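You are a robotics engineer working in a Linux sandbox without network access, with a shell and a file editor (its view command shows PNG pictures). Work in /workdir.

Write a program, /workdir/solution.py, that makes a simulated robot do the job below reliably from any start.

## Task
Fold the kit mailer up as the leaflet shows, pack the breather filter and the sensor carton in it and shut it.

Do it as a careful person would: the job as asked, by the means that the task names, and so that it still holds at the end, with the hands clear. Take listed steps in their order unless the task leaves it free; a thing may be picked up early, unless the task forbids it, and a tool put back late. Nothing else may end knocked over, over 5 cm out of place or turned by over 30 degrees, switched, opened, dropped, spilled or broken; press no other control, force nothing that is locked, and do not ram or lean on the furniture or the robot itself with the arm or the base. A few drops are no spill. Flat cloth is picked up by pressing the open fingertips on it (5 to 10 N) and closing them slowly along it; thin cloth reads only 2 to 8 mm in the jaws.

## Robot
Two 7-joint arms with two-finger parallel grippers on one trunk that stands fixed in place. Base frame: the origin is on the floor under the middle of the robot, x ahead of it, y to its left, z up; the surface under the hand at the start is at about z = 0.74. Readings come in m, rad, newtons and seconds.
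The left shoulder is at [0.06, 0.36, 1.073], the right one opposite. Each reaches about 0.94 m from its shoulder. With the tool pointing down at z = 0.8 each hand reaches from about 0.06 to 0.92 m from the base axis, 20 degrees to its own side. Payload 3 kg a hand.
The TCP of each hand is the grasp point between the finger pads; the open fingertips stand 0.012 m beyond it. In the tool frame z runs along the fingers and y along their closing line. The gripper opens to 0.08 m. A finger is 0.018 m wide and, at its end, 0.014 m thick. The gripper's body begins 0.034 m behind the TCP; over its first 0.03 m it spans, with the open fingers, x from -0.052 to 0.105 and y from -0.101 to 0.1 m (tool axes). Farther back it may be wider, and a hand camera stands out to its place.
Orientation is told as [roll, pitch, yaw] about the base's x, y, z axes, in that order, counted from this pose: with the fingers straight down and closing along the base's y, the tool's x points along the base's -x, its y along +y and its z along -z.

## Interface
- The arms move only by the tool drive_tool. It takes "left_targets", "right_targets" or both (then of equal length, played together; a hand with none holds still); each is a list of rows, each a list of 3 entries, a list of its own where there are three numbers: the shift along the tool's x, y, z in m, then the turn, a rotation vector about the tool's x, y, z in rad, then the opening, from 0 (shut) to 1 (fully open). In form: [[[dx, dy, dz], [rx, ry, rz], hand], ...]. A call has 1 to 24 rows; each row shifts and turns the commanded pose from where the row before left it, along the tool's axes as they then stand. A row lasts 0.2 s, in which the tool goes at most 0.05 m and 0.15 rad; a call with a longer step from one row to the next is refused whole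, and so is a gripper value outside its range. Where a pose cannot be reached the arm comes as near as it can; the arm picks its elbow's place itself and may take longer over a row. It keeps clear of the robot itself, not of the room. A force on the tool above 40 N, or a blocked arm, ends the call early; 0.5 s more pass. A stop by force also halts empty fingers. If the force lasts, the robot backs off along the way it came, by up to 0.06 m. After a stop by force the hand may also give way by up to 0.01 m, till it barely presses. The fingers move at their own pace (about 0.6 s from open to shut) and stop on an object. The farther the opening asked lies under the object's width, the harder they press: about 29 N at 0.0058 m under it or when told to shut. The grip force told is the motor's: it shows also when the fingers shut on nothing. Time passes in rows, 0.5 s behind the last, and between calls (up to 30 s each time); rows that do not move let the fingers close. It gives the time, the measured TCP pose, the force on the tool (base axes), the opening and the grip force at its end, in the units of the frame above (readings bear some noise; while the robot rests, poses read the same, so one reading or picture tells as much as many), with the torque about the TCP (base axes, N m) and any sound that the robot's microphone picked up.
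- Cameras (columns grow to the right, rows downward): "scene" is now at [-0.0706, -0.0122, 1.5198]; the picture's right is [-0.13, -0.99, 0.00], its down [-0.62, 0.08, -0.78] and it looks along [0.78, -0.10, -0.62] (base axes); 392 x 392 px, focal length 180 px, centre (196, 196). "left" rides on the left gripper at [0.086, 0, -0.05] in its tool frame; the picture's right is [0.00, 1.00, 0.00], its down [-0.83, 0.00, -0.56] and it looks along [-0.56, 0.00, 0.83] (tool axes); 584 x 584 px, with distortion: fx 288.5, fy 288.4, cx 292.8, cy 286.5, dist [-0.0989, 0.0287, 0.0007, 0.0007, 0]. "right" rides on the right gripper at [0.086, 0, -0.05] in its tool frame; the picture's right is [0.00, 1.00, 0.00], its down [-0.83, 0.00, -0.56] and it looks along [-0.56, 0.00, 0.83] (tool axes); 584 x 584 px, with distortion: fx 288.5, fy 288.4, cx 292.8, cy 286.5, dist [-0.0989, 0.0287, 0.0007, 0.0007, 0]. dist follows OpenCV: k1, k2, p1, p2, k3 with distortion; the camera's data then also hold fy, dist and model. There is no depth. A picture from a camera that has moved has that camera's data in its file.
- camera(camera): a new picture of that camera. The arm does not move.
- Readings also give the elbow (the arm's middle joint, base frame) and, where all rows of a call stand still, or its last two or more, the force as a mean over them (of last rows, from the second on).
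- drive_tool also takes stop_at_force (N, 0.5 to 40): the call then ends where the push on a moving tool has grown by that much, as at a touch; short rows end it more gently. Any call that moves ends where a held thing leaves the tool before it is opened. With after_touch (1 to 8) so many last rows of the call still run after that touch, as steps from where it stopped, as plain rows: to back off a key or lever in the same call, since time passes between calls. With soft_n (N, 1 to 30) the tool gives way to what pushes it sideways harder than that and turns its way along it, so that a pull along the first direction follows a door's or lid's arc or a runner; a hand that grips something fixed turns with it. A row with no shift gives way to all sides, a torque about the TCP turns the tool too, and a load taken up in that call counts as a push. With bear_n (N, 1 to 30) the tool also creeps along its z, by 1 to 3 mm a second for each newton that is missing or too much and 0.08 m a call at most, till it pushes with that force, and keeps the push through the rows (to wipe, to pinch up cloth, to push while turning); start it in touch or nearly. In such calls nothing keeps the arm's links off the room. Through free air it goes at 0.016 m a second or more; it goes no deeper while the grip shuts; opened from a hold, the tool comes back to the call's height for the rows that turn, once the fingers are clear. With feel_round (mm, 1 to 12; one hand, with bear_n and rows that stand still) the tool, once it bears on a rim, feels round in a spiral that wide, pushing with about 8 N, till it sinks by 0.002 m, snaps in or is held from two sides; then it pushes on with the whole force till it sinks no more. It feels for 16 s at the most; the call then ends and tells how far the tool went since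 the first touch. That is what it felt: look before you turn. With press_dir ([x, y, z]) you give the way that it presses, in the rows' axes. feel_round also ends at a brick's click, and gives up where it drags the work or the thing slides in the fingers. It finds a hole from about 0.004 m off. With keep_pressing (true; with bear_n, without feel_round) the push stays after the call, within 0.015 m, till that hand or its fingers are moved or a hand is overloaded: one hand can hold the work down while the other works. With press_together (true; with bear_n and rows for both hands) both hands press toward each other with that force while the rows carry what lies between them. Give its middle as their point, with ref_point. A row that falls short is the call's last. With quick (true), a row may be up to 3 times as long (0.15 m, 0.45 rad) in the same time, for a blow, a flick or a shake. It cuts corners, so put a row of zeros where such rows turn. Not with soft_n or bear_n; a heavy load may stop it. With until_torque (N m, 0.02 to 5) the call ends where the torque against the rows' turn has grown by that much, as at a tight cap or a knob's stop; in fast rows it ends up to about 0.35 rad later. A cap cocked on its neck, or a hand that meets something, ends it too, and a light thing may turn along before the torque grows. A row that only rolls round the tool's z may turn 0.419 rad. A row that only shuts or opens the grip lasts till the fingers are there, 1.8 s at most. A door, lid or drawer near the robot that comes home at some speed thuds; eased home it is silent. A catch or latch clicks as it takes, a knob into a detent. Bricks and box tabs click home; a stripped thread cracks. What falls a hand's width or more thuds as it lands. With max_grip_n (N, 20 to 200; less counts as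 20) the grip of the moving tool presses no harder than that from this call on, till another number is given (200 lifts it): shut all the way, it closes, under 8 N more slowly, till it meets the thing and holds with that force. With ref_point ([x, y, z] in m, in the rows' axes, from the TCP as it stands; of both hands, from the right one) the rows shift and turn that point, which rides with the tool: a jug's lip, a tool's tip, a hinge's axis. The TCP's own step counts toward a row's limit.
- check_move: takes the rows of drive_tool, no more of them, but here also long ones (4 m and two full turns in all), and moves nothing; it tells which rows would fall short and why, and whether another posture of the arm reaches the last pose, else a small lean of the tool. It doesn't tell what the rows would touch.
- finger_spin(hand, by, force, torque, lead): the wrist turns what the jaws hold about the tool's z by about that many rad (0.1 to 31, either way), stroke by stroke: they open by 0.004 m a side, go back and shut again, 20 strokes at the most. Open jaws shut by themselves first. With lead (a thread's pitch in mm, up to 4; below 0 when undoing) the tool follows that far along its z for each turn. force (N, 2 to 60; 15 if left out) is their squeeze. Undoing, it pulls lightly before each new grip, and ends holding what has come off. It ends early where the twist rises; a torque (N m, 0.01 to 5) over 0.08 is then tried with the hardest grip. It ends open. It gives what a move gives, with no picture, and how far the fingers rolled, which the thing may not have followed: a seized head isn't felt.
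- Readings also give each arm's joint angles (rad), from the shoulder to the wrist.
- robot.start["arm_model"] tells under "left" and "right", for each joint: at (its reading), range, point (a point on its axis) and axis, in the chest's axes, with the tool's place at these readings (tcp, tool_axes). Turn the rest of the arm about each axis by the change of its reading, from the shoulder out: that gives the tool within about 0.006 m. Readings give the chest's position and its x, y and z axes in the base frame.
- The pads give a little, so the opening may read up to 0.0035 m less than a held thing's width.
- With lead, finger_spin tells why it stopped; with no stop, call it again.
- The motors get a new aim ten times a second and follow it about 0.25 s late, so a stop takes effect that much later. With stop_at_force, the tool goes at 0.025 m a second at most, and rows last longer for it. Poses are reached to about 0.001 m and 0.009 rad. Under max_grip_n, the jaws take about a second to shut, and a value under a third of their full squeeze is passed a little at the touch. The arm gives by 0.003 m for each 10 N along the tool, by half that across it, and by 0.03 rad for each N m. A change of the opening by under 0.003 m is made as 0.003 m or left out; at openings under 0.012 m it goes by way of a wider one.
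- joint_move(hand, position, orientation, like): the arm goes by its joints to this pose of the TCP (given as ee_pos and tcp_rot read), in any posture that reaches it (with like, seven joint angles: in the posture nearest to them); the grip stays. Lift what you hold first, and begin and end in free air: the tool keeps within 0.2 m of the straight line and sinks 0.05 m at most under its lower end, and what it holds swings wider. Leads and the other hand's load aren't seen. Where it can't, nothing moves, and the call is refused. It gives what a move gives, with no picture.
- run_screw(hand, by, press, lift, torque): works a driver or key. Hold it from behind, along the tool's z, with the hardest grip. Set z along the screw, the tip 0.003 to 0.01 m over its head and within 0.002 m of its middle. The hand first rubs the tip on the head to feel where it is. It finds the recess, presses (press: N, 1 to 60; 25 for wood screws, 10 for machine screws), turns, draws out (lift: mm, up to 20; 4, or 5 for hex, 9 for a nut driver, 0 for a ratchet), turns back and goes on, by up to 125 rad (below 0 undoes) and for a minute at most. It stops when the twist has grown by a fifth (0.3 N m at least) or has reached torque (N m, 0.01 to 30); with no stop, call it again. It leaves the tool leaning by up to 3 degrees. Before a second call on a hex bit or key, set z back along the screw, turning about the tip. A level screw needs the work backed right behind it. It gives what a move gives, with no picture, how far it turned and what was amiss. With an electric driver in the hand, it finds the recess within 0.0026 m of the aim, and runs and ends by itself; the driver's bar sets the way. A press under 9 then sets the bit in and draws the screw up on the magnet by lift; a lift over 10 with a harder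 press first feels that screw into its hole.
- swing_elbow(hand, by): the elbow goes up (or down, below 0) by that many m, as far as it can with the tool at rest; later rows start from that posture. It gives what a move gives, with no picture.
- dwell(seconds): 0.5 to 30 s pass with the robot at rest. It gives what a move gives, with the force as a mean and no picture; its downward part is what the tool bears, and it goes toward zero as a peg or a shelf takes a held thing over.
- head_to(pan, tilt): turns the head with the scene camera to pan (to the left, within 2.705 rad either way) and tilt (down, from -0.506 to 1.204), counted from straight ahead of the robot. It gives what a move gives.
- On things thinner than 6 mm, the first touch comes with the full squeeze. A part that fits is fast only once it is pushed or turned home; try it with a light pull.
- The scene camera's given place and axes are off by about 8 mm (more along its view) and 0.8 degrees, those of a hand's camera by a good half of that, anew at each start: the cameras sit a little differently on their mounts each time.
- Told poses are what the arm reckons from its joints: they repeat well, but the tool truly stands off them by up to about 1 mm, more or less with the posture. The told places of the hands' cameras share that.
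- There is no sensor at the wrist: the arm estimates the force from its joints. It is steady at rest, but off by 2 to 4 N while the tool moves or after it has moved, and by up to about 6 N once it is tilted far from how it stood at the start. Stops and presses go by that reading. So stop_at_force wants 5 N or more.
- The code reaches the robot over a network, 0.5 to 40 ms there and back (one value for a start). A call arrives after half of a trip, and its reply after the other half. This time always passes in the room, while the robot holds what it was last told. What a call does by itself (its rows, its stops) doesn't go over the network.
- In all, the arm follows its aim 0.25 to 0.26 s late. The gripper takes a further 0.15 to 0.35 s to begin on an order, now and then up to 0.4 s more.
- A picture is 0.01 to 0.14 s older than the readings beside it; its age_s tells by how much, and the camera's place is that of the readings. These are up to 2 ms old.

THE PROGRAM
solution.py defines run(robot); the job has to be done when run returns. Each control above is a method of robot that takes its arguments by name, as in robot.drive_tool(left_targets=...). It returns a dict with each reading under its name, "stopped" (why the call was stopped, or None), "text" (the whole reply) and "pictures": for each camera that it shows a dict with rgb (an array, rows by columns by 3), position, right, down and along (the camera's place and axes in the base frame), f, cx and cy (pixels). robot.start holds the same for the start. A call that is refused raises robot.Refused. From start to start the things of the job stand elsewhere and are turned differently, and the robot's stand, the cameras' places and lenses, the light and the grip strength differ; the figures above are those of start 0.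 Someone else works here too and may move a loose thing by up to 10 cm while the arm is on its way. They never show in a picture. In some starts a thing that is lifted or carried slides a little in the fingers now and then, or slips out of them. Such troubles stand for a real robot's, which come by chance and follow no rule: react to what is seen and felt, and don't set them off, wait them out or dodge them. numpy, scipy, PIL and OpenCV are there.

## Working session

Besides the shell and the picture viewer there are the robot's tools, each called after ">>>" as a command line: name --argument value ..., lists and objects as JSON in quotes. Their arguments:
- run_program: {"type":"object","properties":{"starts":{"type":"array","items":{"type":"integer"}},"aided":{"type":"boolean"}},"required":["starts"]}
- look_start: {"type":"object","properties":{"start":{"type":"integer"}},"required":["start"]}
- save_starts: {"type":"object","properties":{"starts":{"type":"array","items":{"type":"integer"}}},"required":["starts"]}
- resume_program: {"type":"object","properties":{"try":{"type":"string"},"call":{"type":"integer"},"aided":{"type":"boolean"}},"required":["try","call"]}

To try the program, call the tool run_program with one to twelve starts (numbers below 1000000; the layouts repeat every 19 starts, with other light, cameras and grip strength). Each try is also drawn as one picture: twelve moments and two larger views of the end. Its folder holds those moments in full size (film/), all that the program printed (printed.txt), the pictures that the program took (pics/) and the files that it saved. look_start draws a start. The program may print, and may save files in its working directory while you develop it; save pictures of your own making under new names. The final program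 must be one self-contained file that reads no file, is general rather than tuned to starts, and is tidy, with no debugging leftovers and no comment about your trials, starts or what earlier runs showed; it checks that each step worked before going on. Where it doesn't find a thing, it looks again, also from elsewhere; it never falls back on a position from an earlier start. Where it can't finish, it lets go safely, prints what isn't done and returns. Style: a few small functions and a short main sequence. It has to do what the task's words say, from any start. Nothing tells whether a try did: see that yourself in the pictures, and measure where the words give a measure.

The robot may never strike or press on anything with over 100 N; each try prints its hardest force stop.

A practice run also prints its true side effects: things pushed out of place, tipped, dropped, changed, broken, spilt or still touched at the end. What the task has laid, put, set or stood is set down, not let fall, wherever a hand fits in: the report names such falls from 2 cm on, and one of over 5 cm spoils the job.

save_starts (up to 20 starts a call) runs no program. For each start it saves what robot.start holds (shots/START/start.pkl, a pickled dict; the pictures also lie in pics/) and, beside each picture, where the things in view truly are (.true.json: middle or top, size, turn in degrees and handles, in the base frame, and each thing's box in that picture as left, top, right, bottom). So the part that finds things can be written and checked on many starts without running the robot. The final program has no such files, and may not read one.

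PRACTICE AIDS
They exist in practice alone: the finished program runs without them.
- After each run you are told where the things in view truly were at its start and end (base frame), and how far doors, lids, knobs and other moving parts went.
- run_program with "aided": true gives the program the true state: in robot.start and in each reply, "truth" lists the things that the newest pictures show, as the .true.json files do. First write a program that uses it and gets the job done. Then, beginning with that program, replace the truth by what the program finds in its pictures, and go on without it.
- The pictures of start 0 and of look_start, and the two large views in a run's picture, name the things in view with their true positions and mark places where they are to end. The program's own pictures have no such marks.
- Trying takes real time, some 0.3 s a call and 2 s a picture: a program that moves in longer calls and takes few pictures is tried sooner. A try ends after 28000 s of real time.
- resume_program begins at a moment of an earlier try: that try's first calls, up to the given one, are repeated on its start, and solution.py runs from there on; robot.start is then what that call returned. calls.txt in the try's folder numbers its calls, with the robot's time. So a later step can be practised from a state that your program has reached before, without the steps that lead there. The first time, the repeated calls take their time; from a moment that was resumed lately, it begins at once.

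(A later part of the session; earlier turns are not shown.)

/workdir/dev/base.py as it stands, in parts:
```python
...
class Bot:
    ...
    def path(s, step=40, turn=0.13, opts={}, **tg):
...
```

```bash
cd /workdir && ls -d runs/140* && ls runs/140_start1011 && ls runs/140_start1011/pics | head -100 && wc -l solution.py && cat runs/140_start1011/printed.txt | tail -20
```

```text
runs/140_start1011
runs/140_start1012
runs/140_start1013
runs/140_start1014
runs/140_start1015
runs/140_start1016
runs/140_start1017
runs/140_start1018
runs/140_start1019
runs/140_start1022
calls.txt
film
film.png
pics
printed.txt
solution.py
000_left.json
000_left.png
000_right.json
000_right.png
000_scene.json
000_scene.png
007_scene.json
007_scene.png
009_left.json
009_left.png
010_right.json
010_right.png
013_left.json
013_left.png
014_right.json
014_right.png
017_right.json
017_right.png
019_right.json
019_right.png
031_left.json
031_left.png
033_left.json
033_left.png
045_left.json
045_left.png
046_right.json
046_right.png
047_scene.json
047_scene.png
072_left.json
072_left.png
073_scene.json
073_scene.png
092_left.json
092_left.png
093_right.json
093_right.png
094_scene.json
094_scene.png
115_left.json
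115_left.png
116_right.json
116_right.png
117_scene.json
117_scene.png
163_left.json
163_left.png
164_right.json
164_right.png
165_scene.json
165_scene.png
175_left.json
175_left.png
176_scene.json
176_scene.png
195_left.json
195_left.png
196_scene.json
196_scene.png
209_right.json
209_right.png
210_scene.json
210_scene.png
229_right.json
229_right.png
230_scene.json
230_scene.png
244_right.json
244_right.png
245_scene.json
245_scene.png
268_right.json
268_right.png
269_scene.json
269_scene.png
281_left.json
281_left.png
282_scene.json
282_scene.png
305_left.json
305_left.png
306_scene.json
306_scene.png
317_left.json
317_left.png
318_right.json
318_right.png
319_scene.json
319_scene.png
321_left.json
321_left.png
323_left.json
323_left.png
332_left.json
332_left.png
333_right.json
333_right.png
334_scene.json
334_scene.png
1174 solution.py
The mailer is folded, packed and shut.
```

```bash
cd /workdir && cat solution.py | head -400
```

```text
"""Fold the kit mailer, pack the filter and the carton in it and shut it.

Lengths are in mm and angles in degrees.  The steps are written in the mailer's own frame: its origin is
on the table under the middle of the floor panel, x leads toward the lid, y to the left and z up.
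"""
import re
from contextlib import suppress

import cv2
import numpy as np
from scipy.optimize import least_squares
from scipy.spatial.transform import Rotation


class Failed(Exception):
    """A step did not work and could not be put right."""


# ---------------------------------------------------------------- geometry

def V(*numbers):
    return np.array(numbers, float)


def rot(axis, angle):
    return Rotation.from_euler(axis, angle, degrees=True).as_matrix()


def sin(angle):
    return np.sin(np.radians(angle))


def cos(angle):
    return np.cos(np.radians(angle))


def bearing(x, y):
    return np.degrees(np.arctan2(y, x))


def blend(at, stations, *rows):
    """Each row's value between its stations."""
    return [np.interp(at, stations, row) for row in rows]


TABLE = 740.0
UP = V(0, 0, 1)
HANDS = ('left', 'right')
SIDE = {'left': 1, 'right': -1}
OTHER = {'left': 'right', 'right': 'left'}
DOWN = np.diag([-1.0, 1.0, -1.0])                           # fingers down, closing along y
ACROSS = {h: rot('z', -90 * SIDE[h]) @ DOWN for h in HANDS}  # fingers down, closing along x, camera outward
TIP = 12                                                    # the fingertips' reach beyond the TCP
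FINGER = 14                                                 # a fingertip's thickness
CARD = 3
CREASE_X, EAR_Y, WALL_Y, WING_Y = 66.4, 105.0, 108.2, 97.0  # creases of the flat blank
LID_X, FLAP_X, END_X = 129.4, 259.0, 315.0


def blank_panels():
    """Each panel's parent, a point of its crease, the way it leads from there and its outline, lying flat."""
    def mirrored(*half):
        return list(half) + [(x, -y) for x, y in half[::-1]]

    panels = {
        'floor': (None, None, None, mirrored((-CREASE_X, WALL_Y), (CREASE_X, WALL_Y))),
        'front': ('floor', (-CREASE_X, 0), (-1, 0), mirrored((-CREASE_X, EAR_Y), (-LID_X, EAR_Y))),
        'back': ('floor', (CREASE_X, 0), (1, 0), mirrored((CREASE_X, EAR_Y), (LID_X, EAR_Y))),
        'lid': ('back', (LID_X, 0), (1, 0), mirrored((LID_X, WING_Y), (FLAP_X, WING_Y))),
        'flap': ('lid', (FLAP_X, 0), (1, 0), mirrored((FLAP_X, 92), (296, 92), (310, 86), (END_X, 72))),
    }
    ear = [(68, EAR_Y), (68, 166), (111, 166), (125, 140), (127, EAR_Y)]
    for hand, s in SIDE.items():
        for name, parent, outline in (
                ('front ear', 'front', [(-x, y) for x, y in ear]),
                ('back ear', 'back', ear),
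                ('outer', 'floor', [(-66, WALL_Y), (-66, 171.2), (66, 171.2), (66, WALL_Y)]),
                ('top', hand + ' outer', [(-66, 171.2), (-63, 178.2), (63, 178.2), (66, 171.2)]),
                ('inner', hand + ' top', [(-63, 178.2), (-60.5, 238), (60.5, 238), (63, 178.2)]),
                ('wing', 'lid', [(131, WING_Y), (137, 115), (157, 134), (185, 150), (233, 150), (251, WING_Y)])):
            panels[f'{hand} {name}'] = (parent, (0, s * outline[0][1]), (0, s), [(x, s * y) for x, y in outline])
    return panels


PANELS = blank_panels()


def folded(panel, points, angles):
    """Where points of a panel, given on the flat blank, are when the creases stand at these angles."""
    points = np.array(points, float)
    while panel != 'floor':
        parent, crease, way, _ = PANELS[panel]
        if angles.get(panel):
            centre = V(*crease, CARD / 2)
            turn = Rotation.from_rotvec(V(way[1], -way[0], 0) * np.radians(angles[panel]))
            points = (points - centre) @ turn.as_matrix().T + centre
        panel = parent
    return points


def to_base(place, points):
    """From the frame of a mailer at place (x, y, turn) to the robot's base frame."""
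    return np.asarray(points, float) @ rot('z', place[2]).T + V(place[0], place[1], TABLE)


def from_base(place, points):
    return (np.asarray(points, float) - V(place[0], place[1], TABLE)) @ rot('z', place[2])


def pose(point, axes, opening=None, at=(0, 0, TIP)):
    """The hand's pose with its own point `at` on `point`; with no opening given the fingers stay."""
    return V(*point) - axes @ V(*at), axes, opening


def shifted(old, by):
    return old[0] + V(*by), old[1], old[2]


def raised_to(height, old):
    """The pose lifted, if need be, till fingers, body and camera are that high above the table."""
    point, axes, opening = old
    parts = (((0, 0, 3), (9, opening / 2 + FINGER, 9)), ((0, 0, -20), (10, opening / 2 + 26, 14)),
             ((0, 0, -73), (22, 102, 39)), ((90, 0, -68), (17, 13, 17)))
    lowest = point[2] + min(axes[2] @ centre - np.abs(axes[2]) @ size for centre, size in parts)
    return shifted(old, UP * max(0, height - lowest))


def arc(crease, way, radius, angle):
    """A point of a panel that has swung up from the table by that angle."""
    return V(*crease, CARD / 2) + radius * (V(*way, 0) * cos(angle) + UP * sin(angle))


# ---------------------------------------------------------------- arms

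ELBOW_OUT = [-1.74, 0.85, 1.73, 2.41, -0.95, 1.15, -0.98]  # a posture that keeps the forearm off the lid


class Arms:
    """Moves the hands through poses given in the mailer's frame."""

    def __init__(self, robot):
        self.robot = robot
        self.reading = dict(robot.start)
        self.place = V(0, 0, 0)
        self.clicks = 0
        self.aim = {h: (*self.measured(h), min(self.width(h), 80)) for h in HANDS}

    def call(self, control, **arguments):
        reply = getattr(self.robot, control)(**arguments)
        self.reading.update(reply)
        self.clicks += sum(line.count('click') for line in reply['text'].splitlines() if line.startswith('heard'))
        return reply

    def measured(self, hand):
        axes = Rotation.from_euler('xyz', self.reading[hand + '_tcp_rot']).as_matrix() @ DOWN
        return V(*self.reading[hand + '_ee_pos']) * 1e3, axes

    def width(self, hand):
        return self.reading[hand + '_gripper_width'] * 1e3

    def force(self, hand):
        return V(*self.reading[hand + '_wrist_force']) @ rot('z', self.place[2])

    def pose(self, hand):
        point, axes, opening = self.aim[hand]
        return from_base(self.place, point), rot('z', -self.place[2]) @ axes, opening

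    def height(self, hand):
        """How high the fingertips really are above the table."""
        point, axes = self.measured(hand)
        return point[2] + TIP * axes[2, 2] - TABLE

    def settle(self, hand):
        """Count on from where the hand really is."""
        self.aim[hand] = (*self.measured(hand), self.aim[hand][2])

    def plan(self, paths, step, turn):
        """Rows for each hand, and for each row the number of the pose that it leads to."""
        rows, leads_to = {h: [] for h in paths}, []
        for number, poses in enumerate(zip(*paths.values())):
            legs = {}
            for hand, (point, axes, opening) in zip(paths, poses):
                start, start_axes, held = self.aim[hand]
                self.aim[hand] = (point, axes, held if opening is None else opening)
                legs[hand] = (start_axes, point - start, Rotation.from_matrix(start_axes.T @ axes).as_rotvec())
            count = max(1, *(int(np.ceil(max(np.linalg.norm(shift) / step, np.degrees(np.linalg.norm(spin)) / turn) - 1e-6))
                             for _, shift, spin in legs.values()))
            for hand, (axes, shift, spin) in legs.items():
                for k in range(count):
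                    now = axes @ Rotation.from_rotvec(spin * k / count).as_matrix()
                    rows[hand].append([(shift @ now / count / 1e3).tolist(), (spin / count).tolist(), self.aim[hand][2] / 80])
            leads_to += [number] * count
        return rows, leads_to

    def drive(self, paths, step, turn, **options):
        """Returns None, or the number of the pose on the way to which the robot stopped."""
        rows, leads_to = self.plan(paths, step, turn)
        told = ''
        for first in range(0, len(leads_to), 24):
            reply = self.call('drive_tool', **{h + '_targets': rows[h][first:first + 24] for h in paths}, **options)
            told += reply['text']
            for hand in paths:
                if f'{hand} hand out of reach' in told:
                    self.settle(hand)
            if reply['stopped']:
                row = re.search(r'in row (\d+)', reply['text'])
                return leads_to[min(first + (int(row[1]) - 1 if row else 0), len(leads_to) - 1)]
        return None

    def in_base(self, path):
        return [(to_base(self.place, point), rot('z', self.place[2]) @ axes, opening)
                for point, axes, opening in (path if isinstance(path, list) else [path])]

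    def move_both(self, paths, step=40, turn=7.5):
        """Lead the hands through their poses, at most `step` mm and `turn` degrees a row; go on after a stop."""
        paths = {hand: self.in_base(path) for hand, path in paths.items()}
        for _ in range(3):
            count = len(next(iter(paths.values())))
            stopped_at = self.drive(paths, step, turn)
            if stopped_at is None:
                if all(np.linalg.norm(self.measured(h)[0] - paths[h][-1][0]) < 18 for h in paths):
                    return
                break
            paths = {h: paths[h][stopped_at:] if h in paths else [self.aim[h]] * (count - stopped_at) for h in HANDS}
            for hand in HANDS:
                self.settle(hand)
        raise Failed('a hand did not get to its place')

    def move(self, hand, path, step=40, turn=7.5):
        self.move_both({hand: path}, step, turn)

    def attempt(self, hand, path, step=40, **options):
        """Like move, but a stop (a touch, or a thing that slips out) ends it; tells whether it went through."""
        if self.drive({hand: self.in_base(path)}, step, 7.5, **options) is None:
            return True
        self.settle(hand)
        return False

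    def nudge(self, hand, by, step=15):
        self.move(hand, shifted(self.pose(hand), by), step)

    def grip(self, hand, opening, **options):
        self.attempt(hand, (*self.pose(hand)[:2], opening), **options)

    def pinch(self, hand):
        """Shut the jaws and make sure that card lies between them."""
        self.grip(hand, 0)
        if not 1.2 < self.width(hand) < 8.5:
            raise Failed('the jaws missed the card')

    def wait(self, seconds):
        self.call('dwell', seconds=seconds)

    def home(self, *hands):
        """Out to the side, with the elbow swung outward."""
        points = {hand: V(520, 400 * SIDE[hand], TABLE + 260) for hand in hands}
        self.drive({hand: [(points[hand], self.aim[hand][1], None)] for hand in hands}, 45, 8)
        for hand in hands:
            with suppress(self.robot.Refused):
                self.call('joint_move', hand=hand, position=(points[hand] / 1e3).tolist(), like=ELBOW_OUT,
                          orientation=Rotation.from_matrix(ACROSS[hand] @ DOWN.T).as_euler('xyz').tolist())
            self.settle(hand)

# ---------------------------------------------------------------- pictures

class View:
    """A picture, its camera, and its pixels sorted by colour."""

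    def __init__(self, camera, picture):
        self.camera = camera
        self.position = V(*picture['position']) * 1e3
        self.axes = np.array([picture['right'], picture['down'], picture['along']]).T
        self.focal = V(picture['f'], picture.get('fy', picture['f']))
        self.centre = V(picture['cx'], picture['cy']) - 0.5
        lens = np.vstack([np.c_[np.diag(self.focal), self.centre], UP])
        straight = cv2.undistort(picture['rgb'].astype('f4'), lens, V(*picture.get('dist', np.zeros(5))))
        smooth = cv2.GaussianBlur(straight, (0, 0), 0.6)
        self.redness = smooth[..., 0] - smooth[..., 1]
        red, green, blue = np.log(smooth + 6).transpose(2, 0, 1)
        self.warmth = red - green
        self.blueness = blue - green - np.median((blue - green)[self.warmth <= np.percentile(self.warmth, 15)])
        self.card = np.float32((self.warmth - self.blueness > 0.15) & (self.warmth > -0.05) & self.on_table(red.shape))
        self.table = np.float32((self.warmth < -0.08) & (self.blueness < 0.16))
        self.blue = np.float32((self.blueness > 0.18) & (self.blueness - self.warmth > 0.4))

    def on_table(self, shape):
        """Which pixels look down at the table, not past it into the room."""
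        rays = np.dstack([(np.dstack(np.indices(shape)[::-1]) - self.centre) / self.focal, np.ones(shape)]) @ self.axes.T
        spots = self.position + rays * (self.position[2] - TABLE) / np.maximum(-rays[..., 2:], 1e-3)
        return (np.abs(spots[..., :2] - (650, 0)) < 600).all(2)

    def project(self, points, mount):
        """Pixels of points in the base frame; mount says how the camera sits off its told place and axes."""
        local = ((points - self.position) @ self.axes - mount[:3]) @ Rotation.from_rotvec(np.radians(mount[3:])).as_matrix()
        return np.clip(local[..., :2] / np.maximum(local[..., 2:], 1), -3, 3) * self.focal + self.centre


def sample(image, pixels):
    pixels = pixels.astype('f4')
    return cv2.remap(image, pixels[..., 0], pixels[..., 1], cv2.INTER_LINEAR)


def rim(outline):
    """Points along a panel's outline on both its faces, and the outline's direction at each."""
    points, ways = [], []
    for a, b in zip(np.array(outline, float), np.roll(outline, -1, 0)):
        length = np.linalg.norm(b - a)
        count = max(1, round(length / 7))
        points += [a + (b - a) * (k + 0.5) / count for k in range(count)]
        ways += [V(*(b - a) / length, 0)] * count
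    return np.array([[(x, y, z) for x, y in points] for z in (0, CARD)]), np.array(ways)


RIMS = {name: rim(panel[3]) for name, panel in PANELS.items()}
CORNERS = {name: np.array([(x, y, z) for x, y in panel[3] for z in (0, CARD)]) for name, panel in PANELS.items()}
PLACE = ('x', 'y', 'turn')
ITEMS = {'filter': (40, (48, 40)), 'carton': (28, (45, 28))}  # height; width as it stands, and fallen over


class Mailer(dict):
    """What is known of the mailer: its place, the angles of its creases, and how the cameras sit."""

    def __missing__(self, key):
        return 0

    def place(self):
        return V(*(self[key] for key in PLACE))

    def holds(self, spots):
        """Whether these x and y of the base frame lie over the floor panel."""
        return (np.abs((spots - self.place()[:2]) @ rot('z', self['turn'])[:2, :2]) < (CREASE_X - 4, WALL_Y - 10)).all(-1)

    def mount(self, camera):
        return V(*(self[camera, k] for k in range(6)))

    def pixels(self, view, panel, points):
        return view.project(to_base(self.place(), folded(panel, points, self)), self.mount(view.camera))

    def silhouette(self, view, zoom=1):
        mask = np.zeros([zoom * size for size in view.card.shape], np.uint8)
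        for panel in PANELS:
            corners = self.pixels(view, panel, CORNERS[panel]) * zoom
            cv2.fillConvexPoly(mask, cv2.convexHull((corners * 16).round().astype('i4')), 1, shift=4)
        return mask

    def edges(self, view, reach):
        """The outline's points that stand against the table, each with the pixel where the card ends."""
        mask, found = self.silhouette(view, 5), []
        offsets = np.arange(-reach - 3, reach + 3.1, 0.5)
        for panel, (faces, ways) in RIMS.items():
            pixels = self.pixels(view, panel, faces)
            normals = (self.pixels(view, panel, faces[0] + ways) - pixels[0]) @ [[0, 1], [-1, 0]]
            normals /= np.linalg.norm(normals, axis=1, keepdims=True) + 1e-9
            normals *= np.sign(((pixels.mean(0) - pixels.mean((0, 1))) * normals).sum(1))[:, None]
            outer = (pixels * normals).sum(2).argmax(0), np.arange(len(ways))
            lines = pixels[outer][:, None] + offsets[:, None] * normals[:, None]
            drop = -np.diff(sample(view.redness, lines))
            ends = (sample(view.card, lines)[:, :-11] > 0.5) & (sample(view.table, lines)[:, 11:] > 0.5)
            score = drop[:, 5:-5] * ends
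            best = score.argmax(1) + 5
            free = ~sample(mask, 5 * lines[:, offsets > 0]).any(1)
            for k in np.flatnonzero(free & (score.max(1) > 1)):
                near = slice(best[k] - 3, best[k] + 4)
                offset = np.average(offsets[near] + 0.25, weights=np.maximum(drop[k, near], 0))
                found.append((panel, faces[outer][k], normals[k], pixels[outer][k] + offset * normals[k]))
        groups = {panel: [edge[1:] for edge in found if edge[0] == panel] for panel in PANELS}
        return [(view, panel, *map(np.array, zip(*group))) for panel, group in groups.items() if group]

    def fit(self, views, spreads, reaches=(14, 7, 4, 3)):
        """Refine the figures named in spreads on the outline; returns how many of its points then agree."""
        keys, prior, scale = list(spreads), V(*(self[key] for key in spreads)), V(*spreads.values())

        def misfit(values):
            self.update(zip(keys, values))
            gaps = [((self.pixels(view, panel, points) - seen) * normals).sum(1)
                    for view, panel, points, normals, seen in edges]
            return np.concatenate(gaps + [(values - prior) / scale])

        values = prior
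        for reach in reaches:
            edges = [edge for view in views for edge in self.edges(view, reach if view.camera != 'scene' else max(2, reach // 3))]
            values = least_squares(misfit, values + 1e-3, loss='cauchy', f_scale=reach / 5, x_scale=scale, max_nfev=12).x
            values = np.where(np.abs(values - prior) < 6 * scale, values, prior)
            gaps = misfit(values)[:-len(keys)]
        return int((np.abs(gaps) < 1).sum())

    def overlap(self, views):
        """How much card, less table, the silhouette covers."""
        return sum(int(view.card[mask].sum()) - int(view.table[mask].sum())
                   for view in views for mask in [self.silhouette(view) > 0])

    def scan(self, views, key, span):
        """Change one figure, by up to span either way, if that plainly suits the pictures better."""
        now = self[key]
        changes = [by for by in np.linspace(-span, span, 13) if key in PLACE or by >= 0 or now + by > -20]
        self[key] = now + max(changes, key=lambda by: Mailer({**self, key: now + by}).overlap(views) - 60 * abs(by / span) ** 0.5)

    def locate(self, views, creases, expected):
        """Fit the place and these creases from several first guesses; returns how well the best fit agrees."""
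        guesses = [Mailer({**self, **expected})]
```

```bash
cd /workdir && cmp solution.py runs/140_start1011/solution.py && echo same && sed -n '/^def run/,$p' solution.py && for s in 1011 1012 1013 1014 1015 1016 1017 1018 1019 1022; do echo $s: $(ls runs/140_start$s/pics | grep png | grep -v scene | tr '\n' ' ' | sed 's/.png//g'); done
```

```text
same
def run(robot):
    job = Job(robot)
    for number, step in enumerate(STEPS):
        if not perform(job, *step):
            print('Not done:', ', '.join(name for name, *_ in STEPS[number:]))
            return
    withdraw(job)
    print('The mailer is folded, packed and shut.')
1011: 000_left 000_right 009_left 010_right 013_left 014_right 017_right 019_right 031_left 033_left 045_left 046_right 072_left 092_left 093_right 115_left 116_right 163_left 164_right 175_left 195_left 209_right 229_right 244_right 268_right 281_left 305_left 317_left 318_right 321_left 323_left 332_left 333_right 336_right 338_right 347_left 348_right 385_left 386_right 408_left 409_right
1012: 000_left 000_right 009_left 010_right 013_left 014_right 017_right 019_right 031_left 033_left 047_left 048_right 051_left 054_left 056_left 068_left 069_right 095_right 114_left 115_right 137_left 138_right 184_left 185_right 196_left 216_left 230_right 250_right 265_right 289_right 302_left 325_left 337_left 338_right 341_left 343_left 352_left 353_right 356_right 358_right 367_left 368_right 405_left 406_right 427_left 428_right
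1013: 000_left 000_right 009_left 010_right 013_left 014_right 017_right 019_right 031_left 034_left 046_left 047_right 074_right 094_left 095_right 117_left 118_right 165_left 166_right 177_left 197_left 211_right 231_right 246_right 270_right 283_left 306_left 318_left 319_right 322_left 324_left 333_left 334_right 337_left 339_left 341_left 352_left 353_right 356_right 358_right 368_left 369_right 406_left 407_right 428_left 429_right
1014: 000_left 000_right 009_left 010_right 013_left 014_right 017_right 019_right 031_left 033_left 045_left 046_right 072_right 092_left 093_right 115_left 116_right 163_left 164_right 175_left 195_left 209_right 229_right 244_right 267_right 280_left 303_left 315_left 316_right 319_left 321_left 331_left 332_right 335_right 337_right 346_left 347_right 384_left 385_right 406_left 407_right
1015: 000_left 000_right 009_left 010_right 013_left 014_right 017_right 019_right 031_left 032_right 035_right 038_right 040_right 052_left 054_left 066_left 067_right 093_right 112_left 113_right 134_left 135_right 181_left 182_right 193_left 213_left 227_right 247_right 262_right 285_right 298_left 321_left 333_left 334_right 337_left 339_left 348_left 349_right 352_right 354_right 363_left 364_right 401_left 402_right 423_left 424_right
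1016: 000_left 000_right 009_left 010_right 013_left 014_right 017_right 019_right 031_left 033_left 045_left 046_right 073_left 083_left 084_right 087_left 088_right 113_left 131_left 132_right 153_left 154_right 200_left 201_right 212_left 232_left 246_right 265_right 280_right 302_right 315_left 338_left 350_left 351_right 354_left 356_left 365_left 366_right 369_right 371_right 380_left 381_right 418_left 419_right 440_left 441_right
1017: 000_left 000_right 009_left 010_right 013_left 014_right 016_right 019_right 031_left 032_right 035_right 038_right 040_right 052_left 054_left 066_left 067_right 092_left 111_left 112_right 137_left 138_right 184_left 185_right 196_left 216_left 230_right 250_right 265_right 291_right 304_left 329_left 341_left 342_right 345_left 347_left 356_left 357_right 360_right 362_right 371_left 372_right 409_left 410_right 431_left 432_right
1018: 000_left 000_right 009_left 010_right 013_left 014_right 016_right 019_right 031_left 033_left 045_left 046_right 072_right 091_left 092_right 114_left 115_right 162_left 163_right 174_left 194_left 208_right 228_right 243_right 267_right 280_left 310_left 322_left 323_right 326_left 328_left 337_left 338_right 341_right 343_right 352_left 353_right 390_left 391_right 413_left 414_right
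1019: 000_left 000_right 009_left 010_right 013_left 014_right 016_right 019_right 030_left 033_left 044_left 045_right 048_left 051_left 053_left 065_left 066_right 092_right 111_left 112_right 134_left 135_right 181_left 182_right 193_left 213_left 227_right 247_right 262_right 285_right 298_left 321_left 333_left 334_right 337_left 339_left 348_left 349_right 352_right 354_right 363_left 364_right 401_left 402_right 423_left 424_right
1022: 000_left 000_right 009_left 010_right 013_left 014_right 017_right 019_right 031_left 033_left 045_left 046_right 049_left 052_left 054_left 056_left 059_left 071_left 072_right 097_left 116_left 117_right 139_left 140_right 186_left 187_right 198_left 218_left 232_right 252_right 267_right 291_right 304_left 329_left 341_left 342_right 345_left 347_left 356_left 357_right 360_right 362_right 371_left 372_right 409_left 410_right 431_left 432_right
```

View /workdir/runs/140_start1011/film.png

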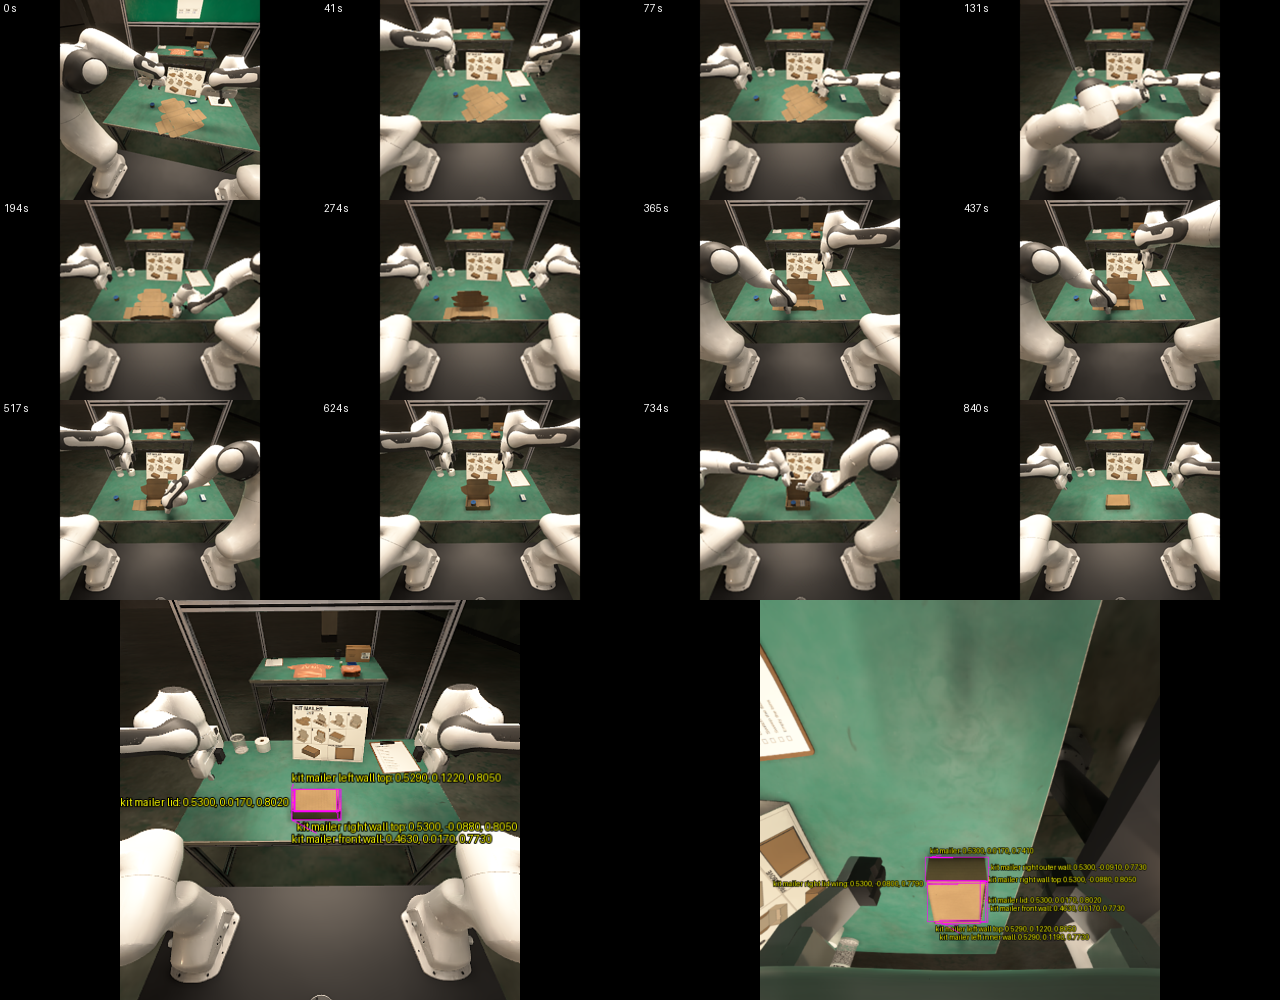

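```bash
cd /workdir && cat > dev/final_montage.py <<'EOF'
import glob, os
from PIL import Image, ImageDraw
starts=[1011,1012,1013,1014,1015,1016,1017,1018,1019,1022]
W=300
for name,idx in (('packed',-3),('shut',-1)):
    sheet=Image.new('RGB',(5*W,2*W))
    for k,s in enumerate(starts):
        f=sorted(glob.glob(f'runs/140_start{s}/pics/*_left.png'))[idx]
        im=Image.open(f).convert('RGB').crop((92,92,492,492)).resize((W,W),Image.LANCZOS)
        ImageDraw.Draw(im).text((4,4),f'{s} {os.path.basename(f)}',fill=(255,255,0))
        sheet.paste(im,(k%5*W,k//5*W))
    sheet.save(f'dev/final_{name}.png')
EOF
python3 dev/final_montage.py && for s in 1011 1012 1013 1014 1015 1016 1017 1018 1019 1022; do echo "$s: $(cat runs/140_start$s/printed.txt | tr '\n' '|')"; done
```

```text
1011: The mailer is folded, packed and shut.|
1012: stand the filter aside: the fingers missed the filter|The mailer is folded, packed and shut.|
1013: pack the filter: the fingers missed the filter|The mailer is folded, packed and shut.|
1014: The mailer is folded, packed and shut.|
1015: stand the carton aside: the fingers missed the carton|The mailer is folded, packed and shut.|
1016: raise the front wall: the front crease stands at -1 degrees|The mailer is folded, packed and shut.|
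1017: stand the carton aside: the fingers missed the carton|The mailer is folded, packed and shut.|
1018: The mailer is folded, packed and shut.|
1019: stand the filter aside: the filter has been moved|The mailer is folded, packed and shut.|
1022: stand the filter aside: the filter has been moved|The mailer is folded, packed and shut.|
```

View /workdir/dev/final_packed.png

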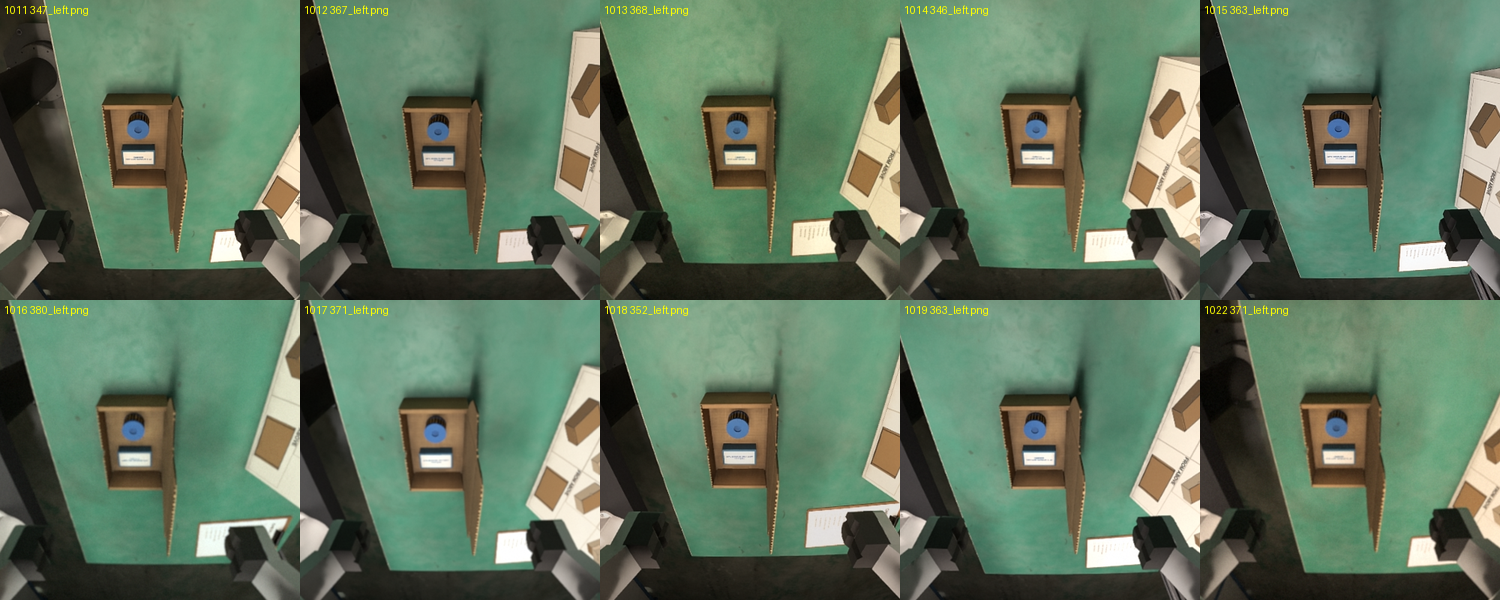

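View /workdir/dev/final_shut.png

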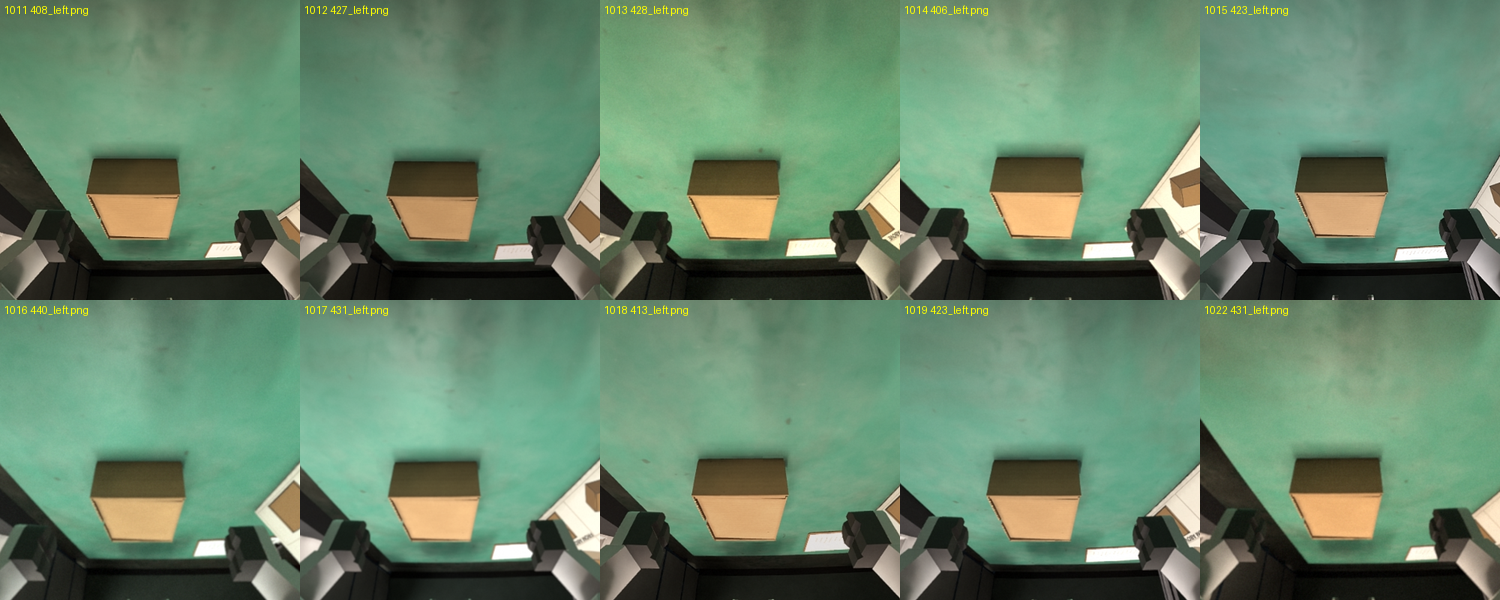

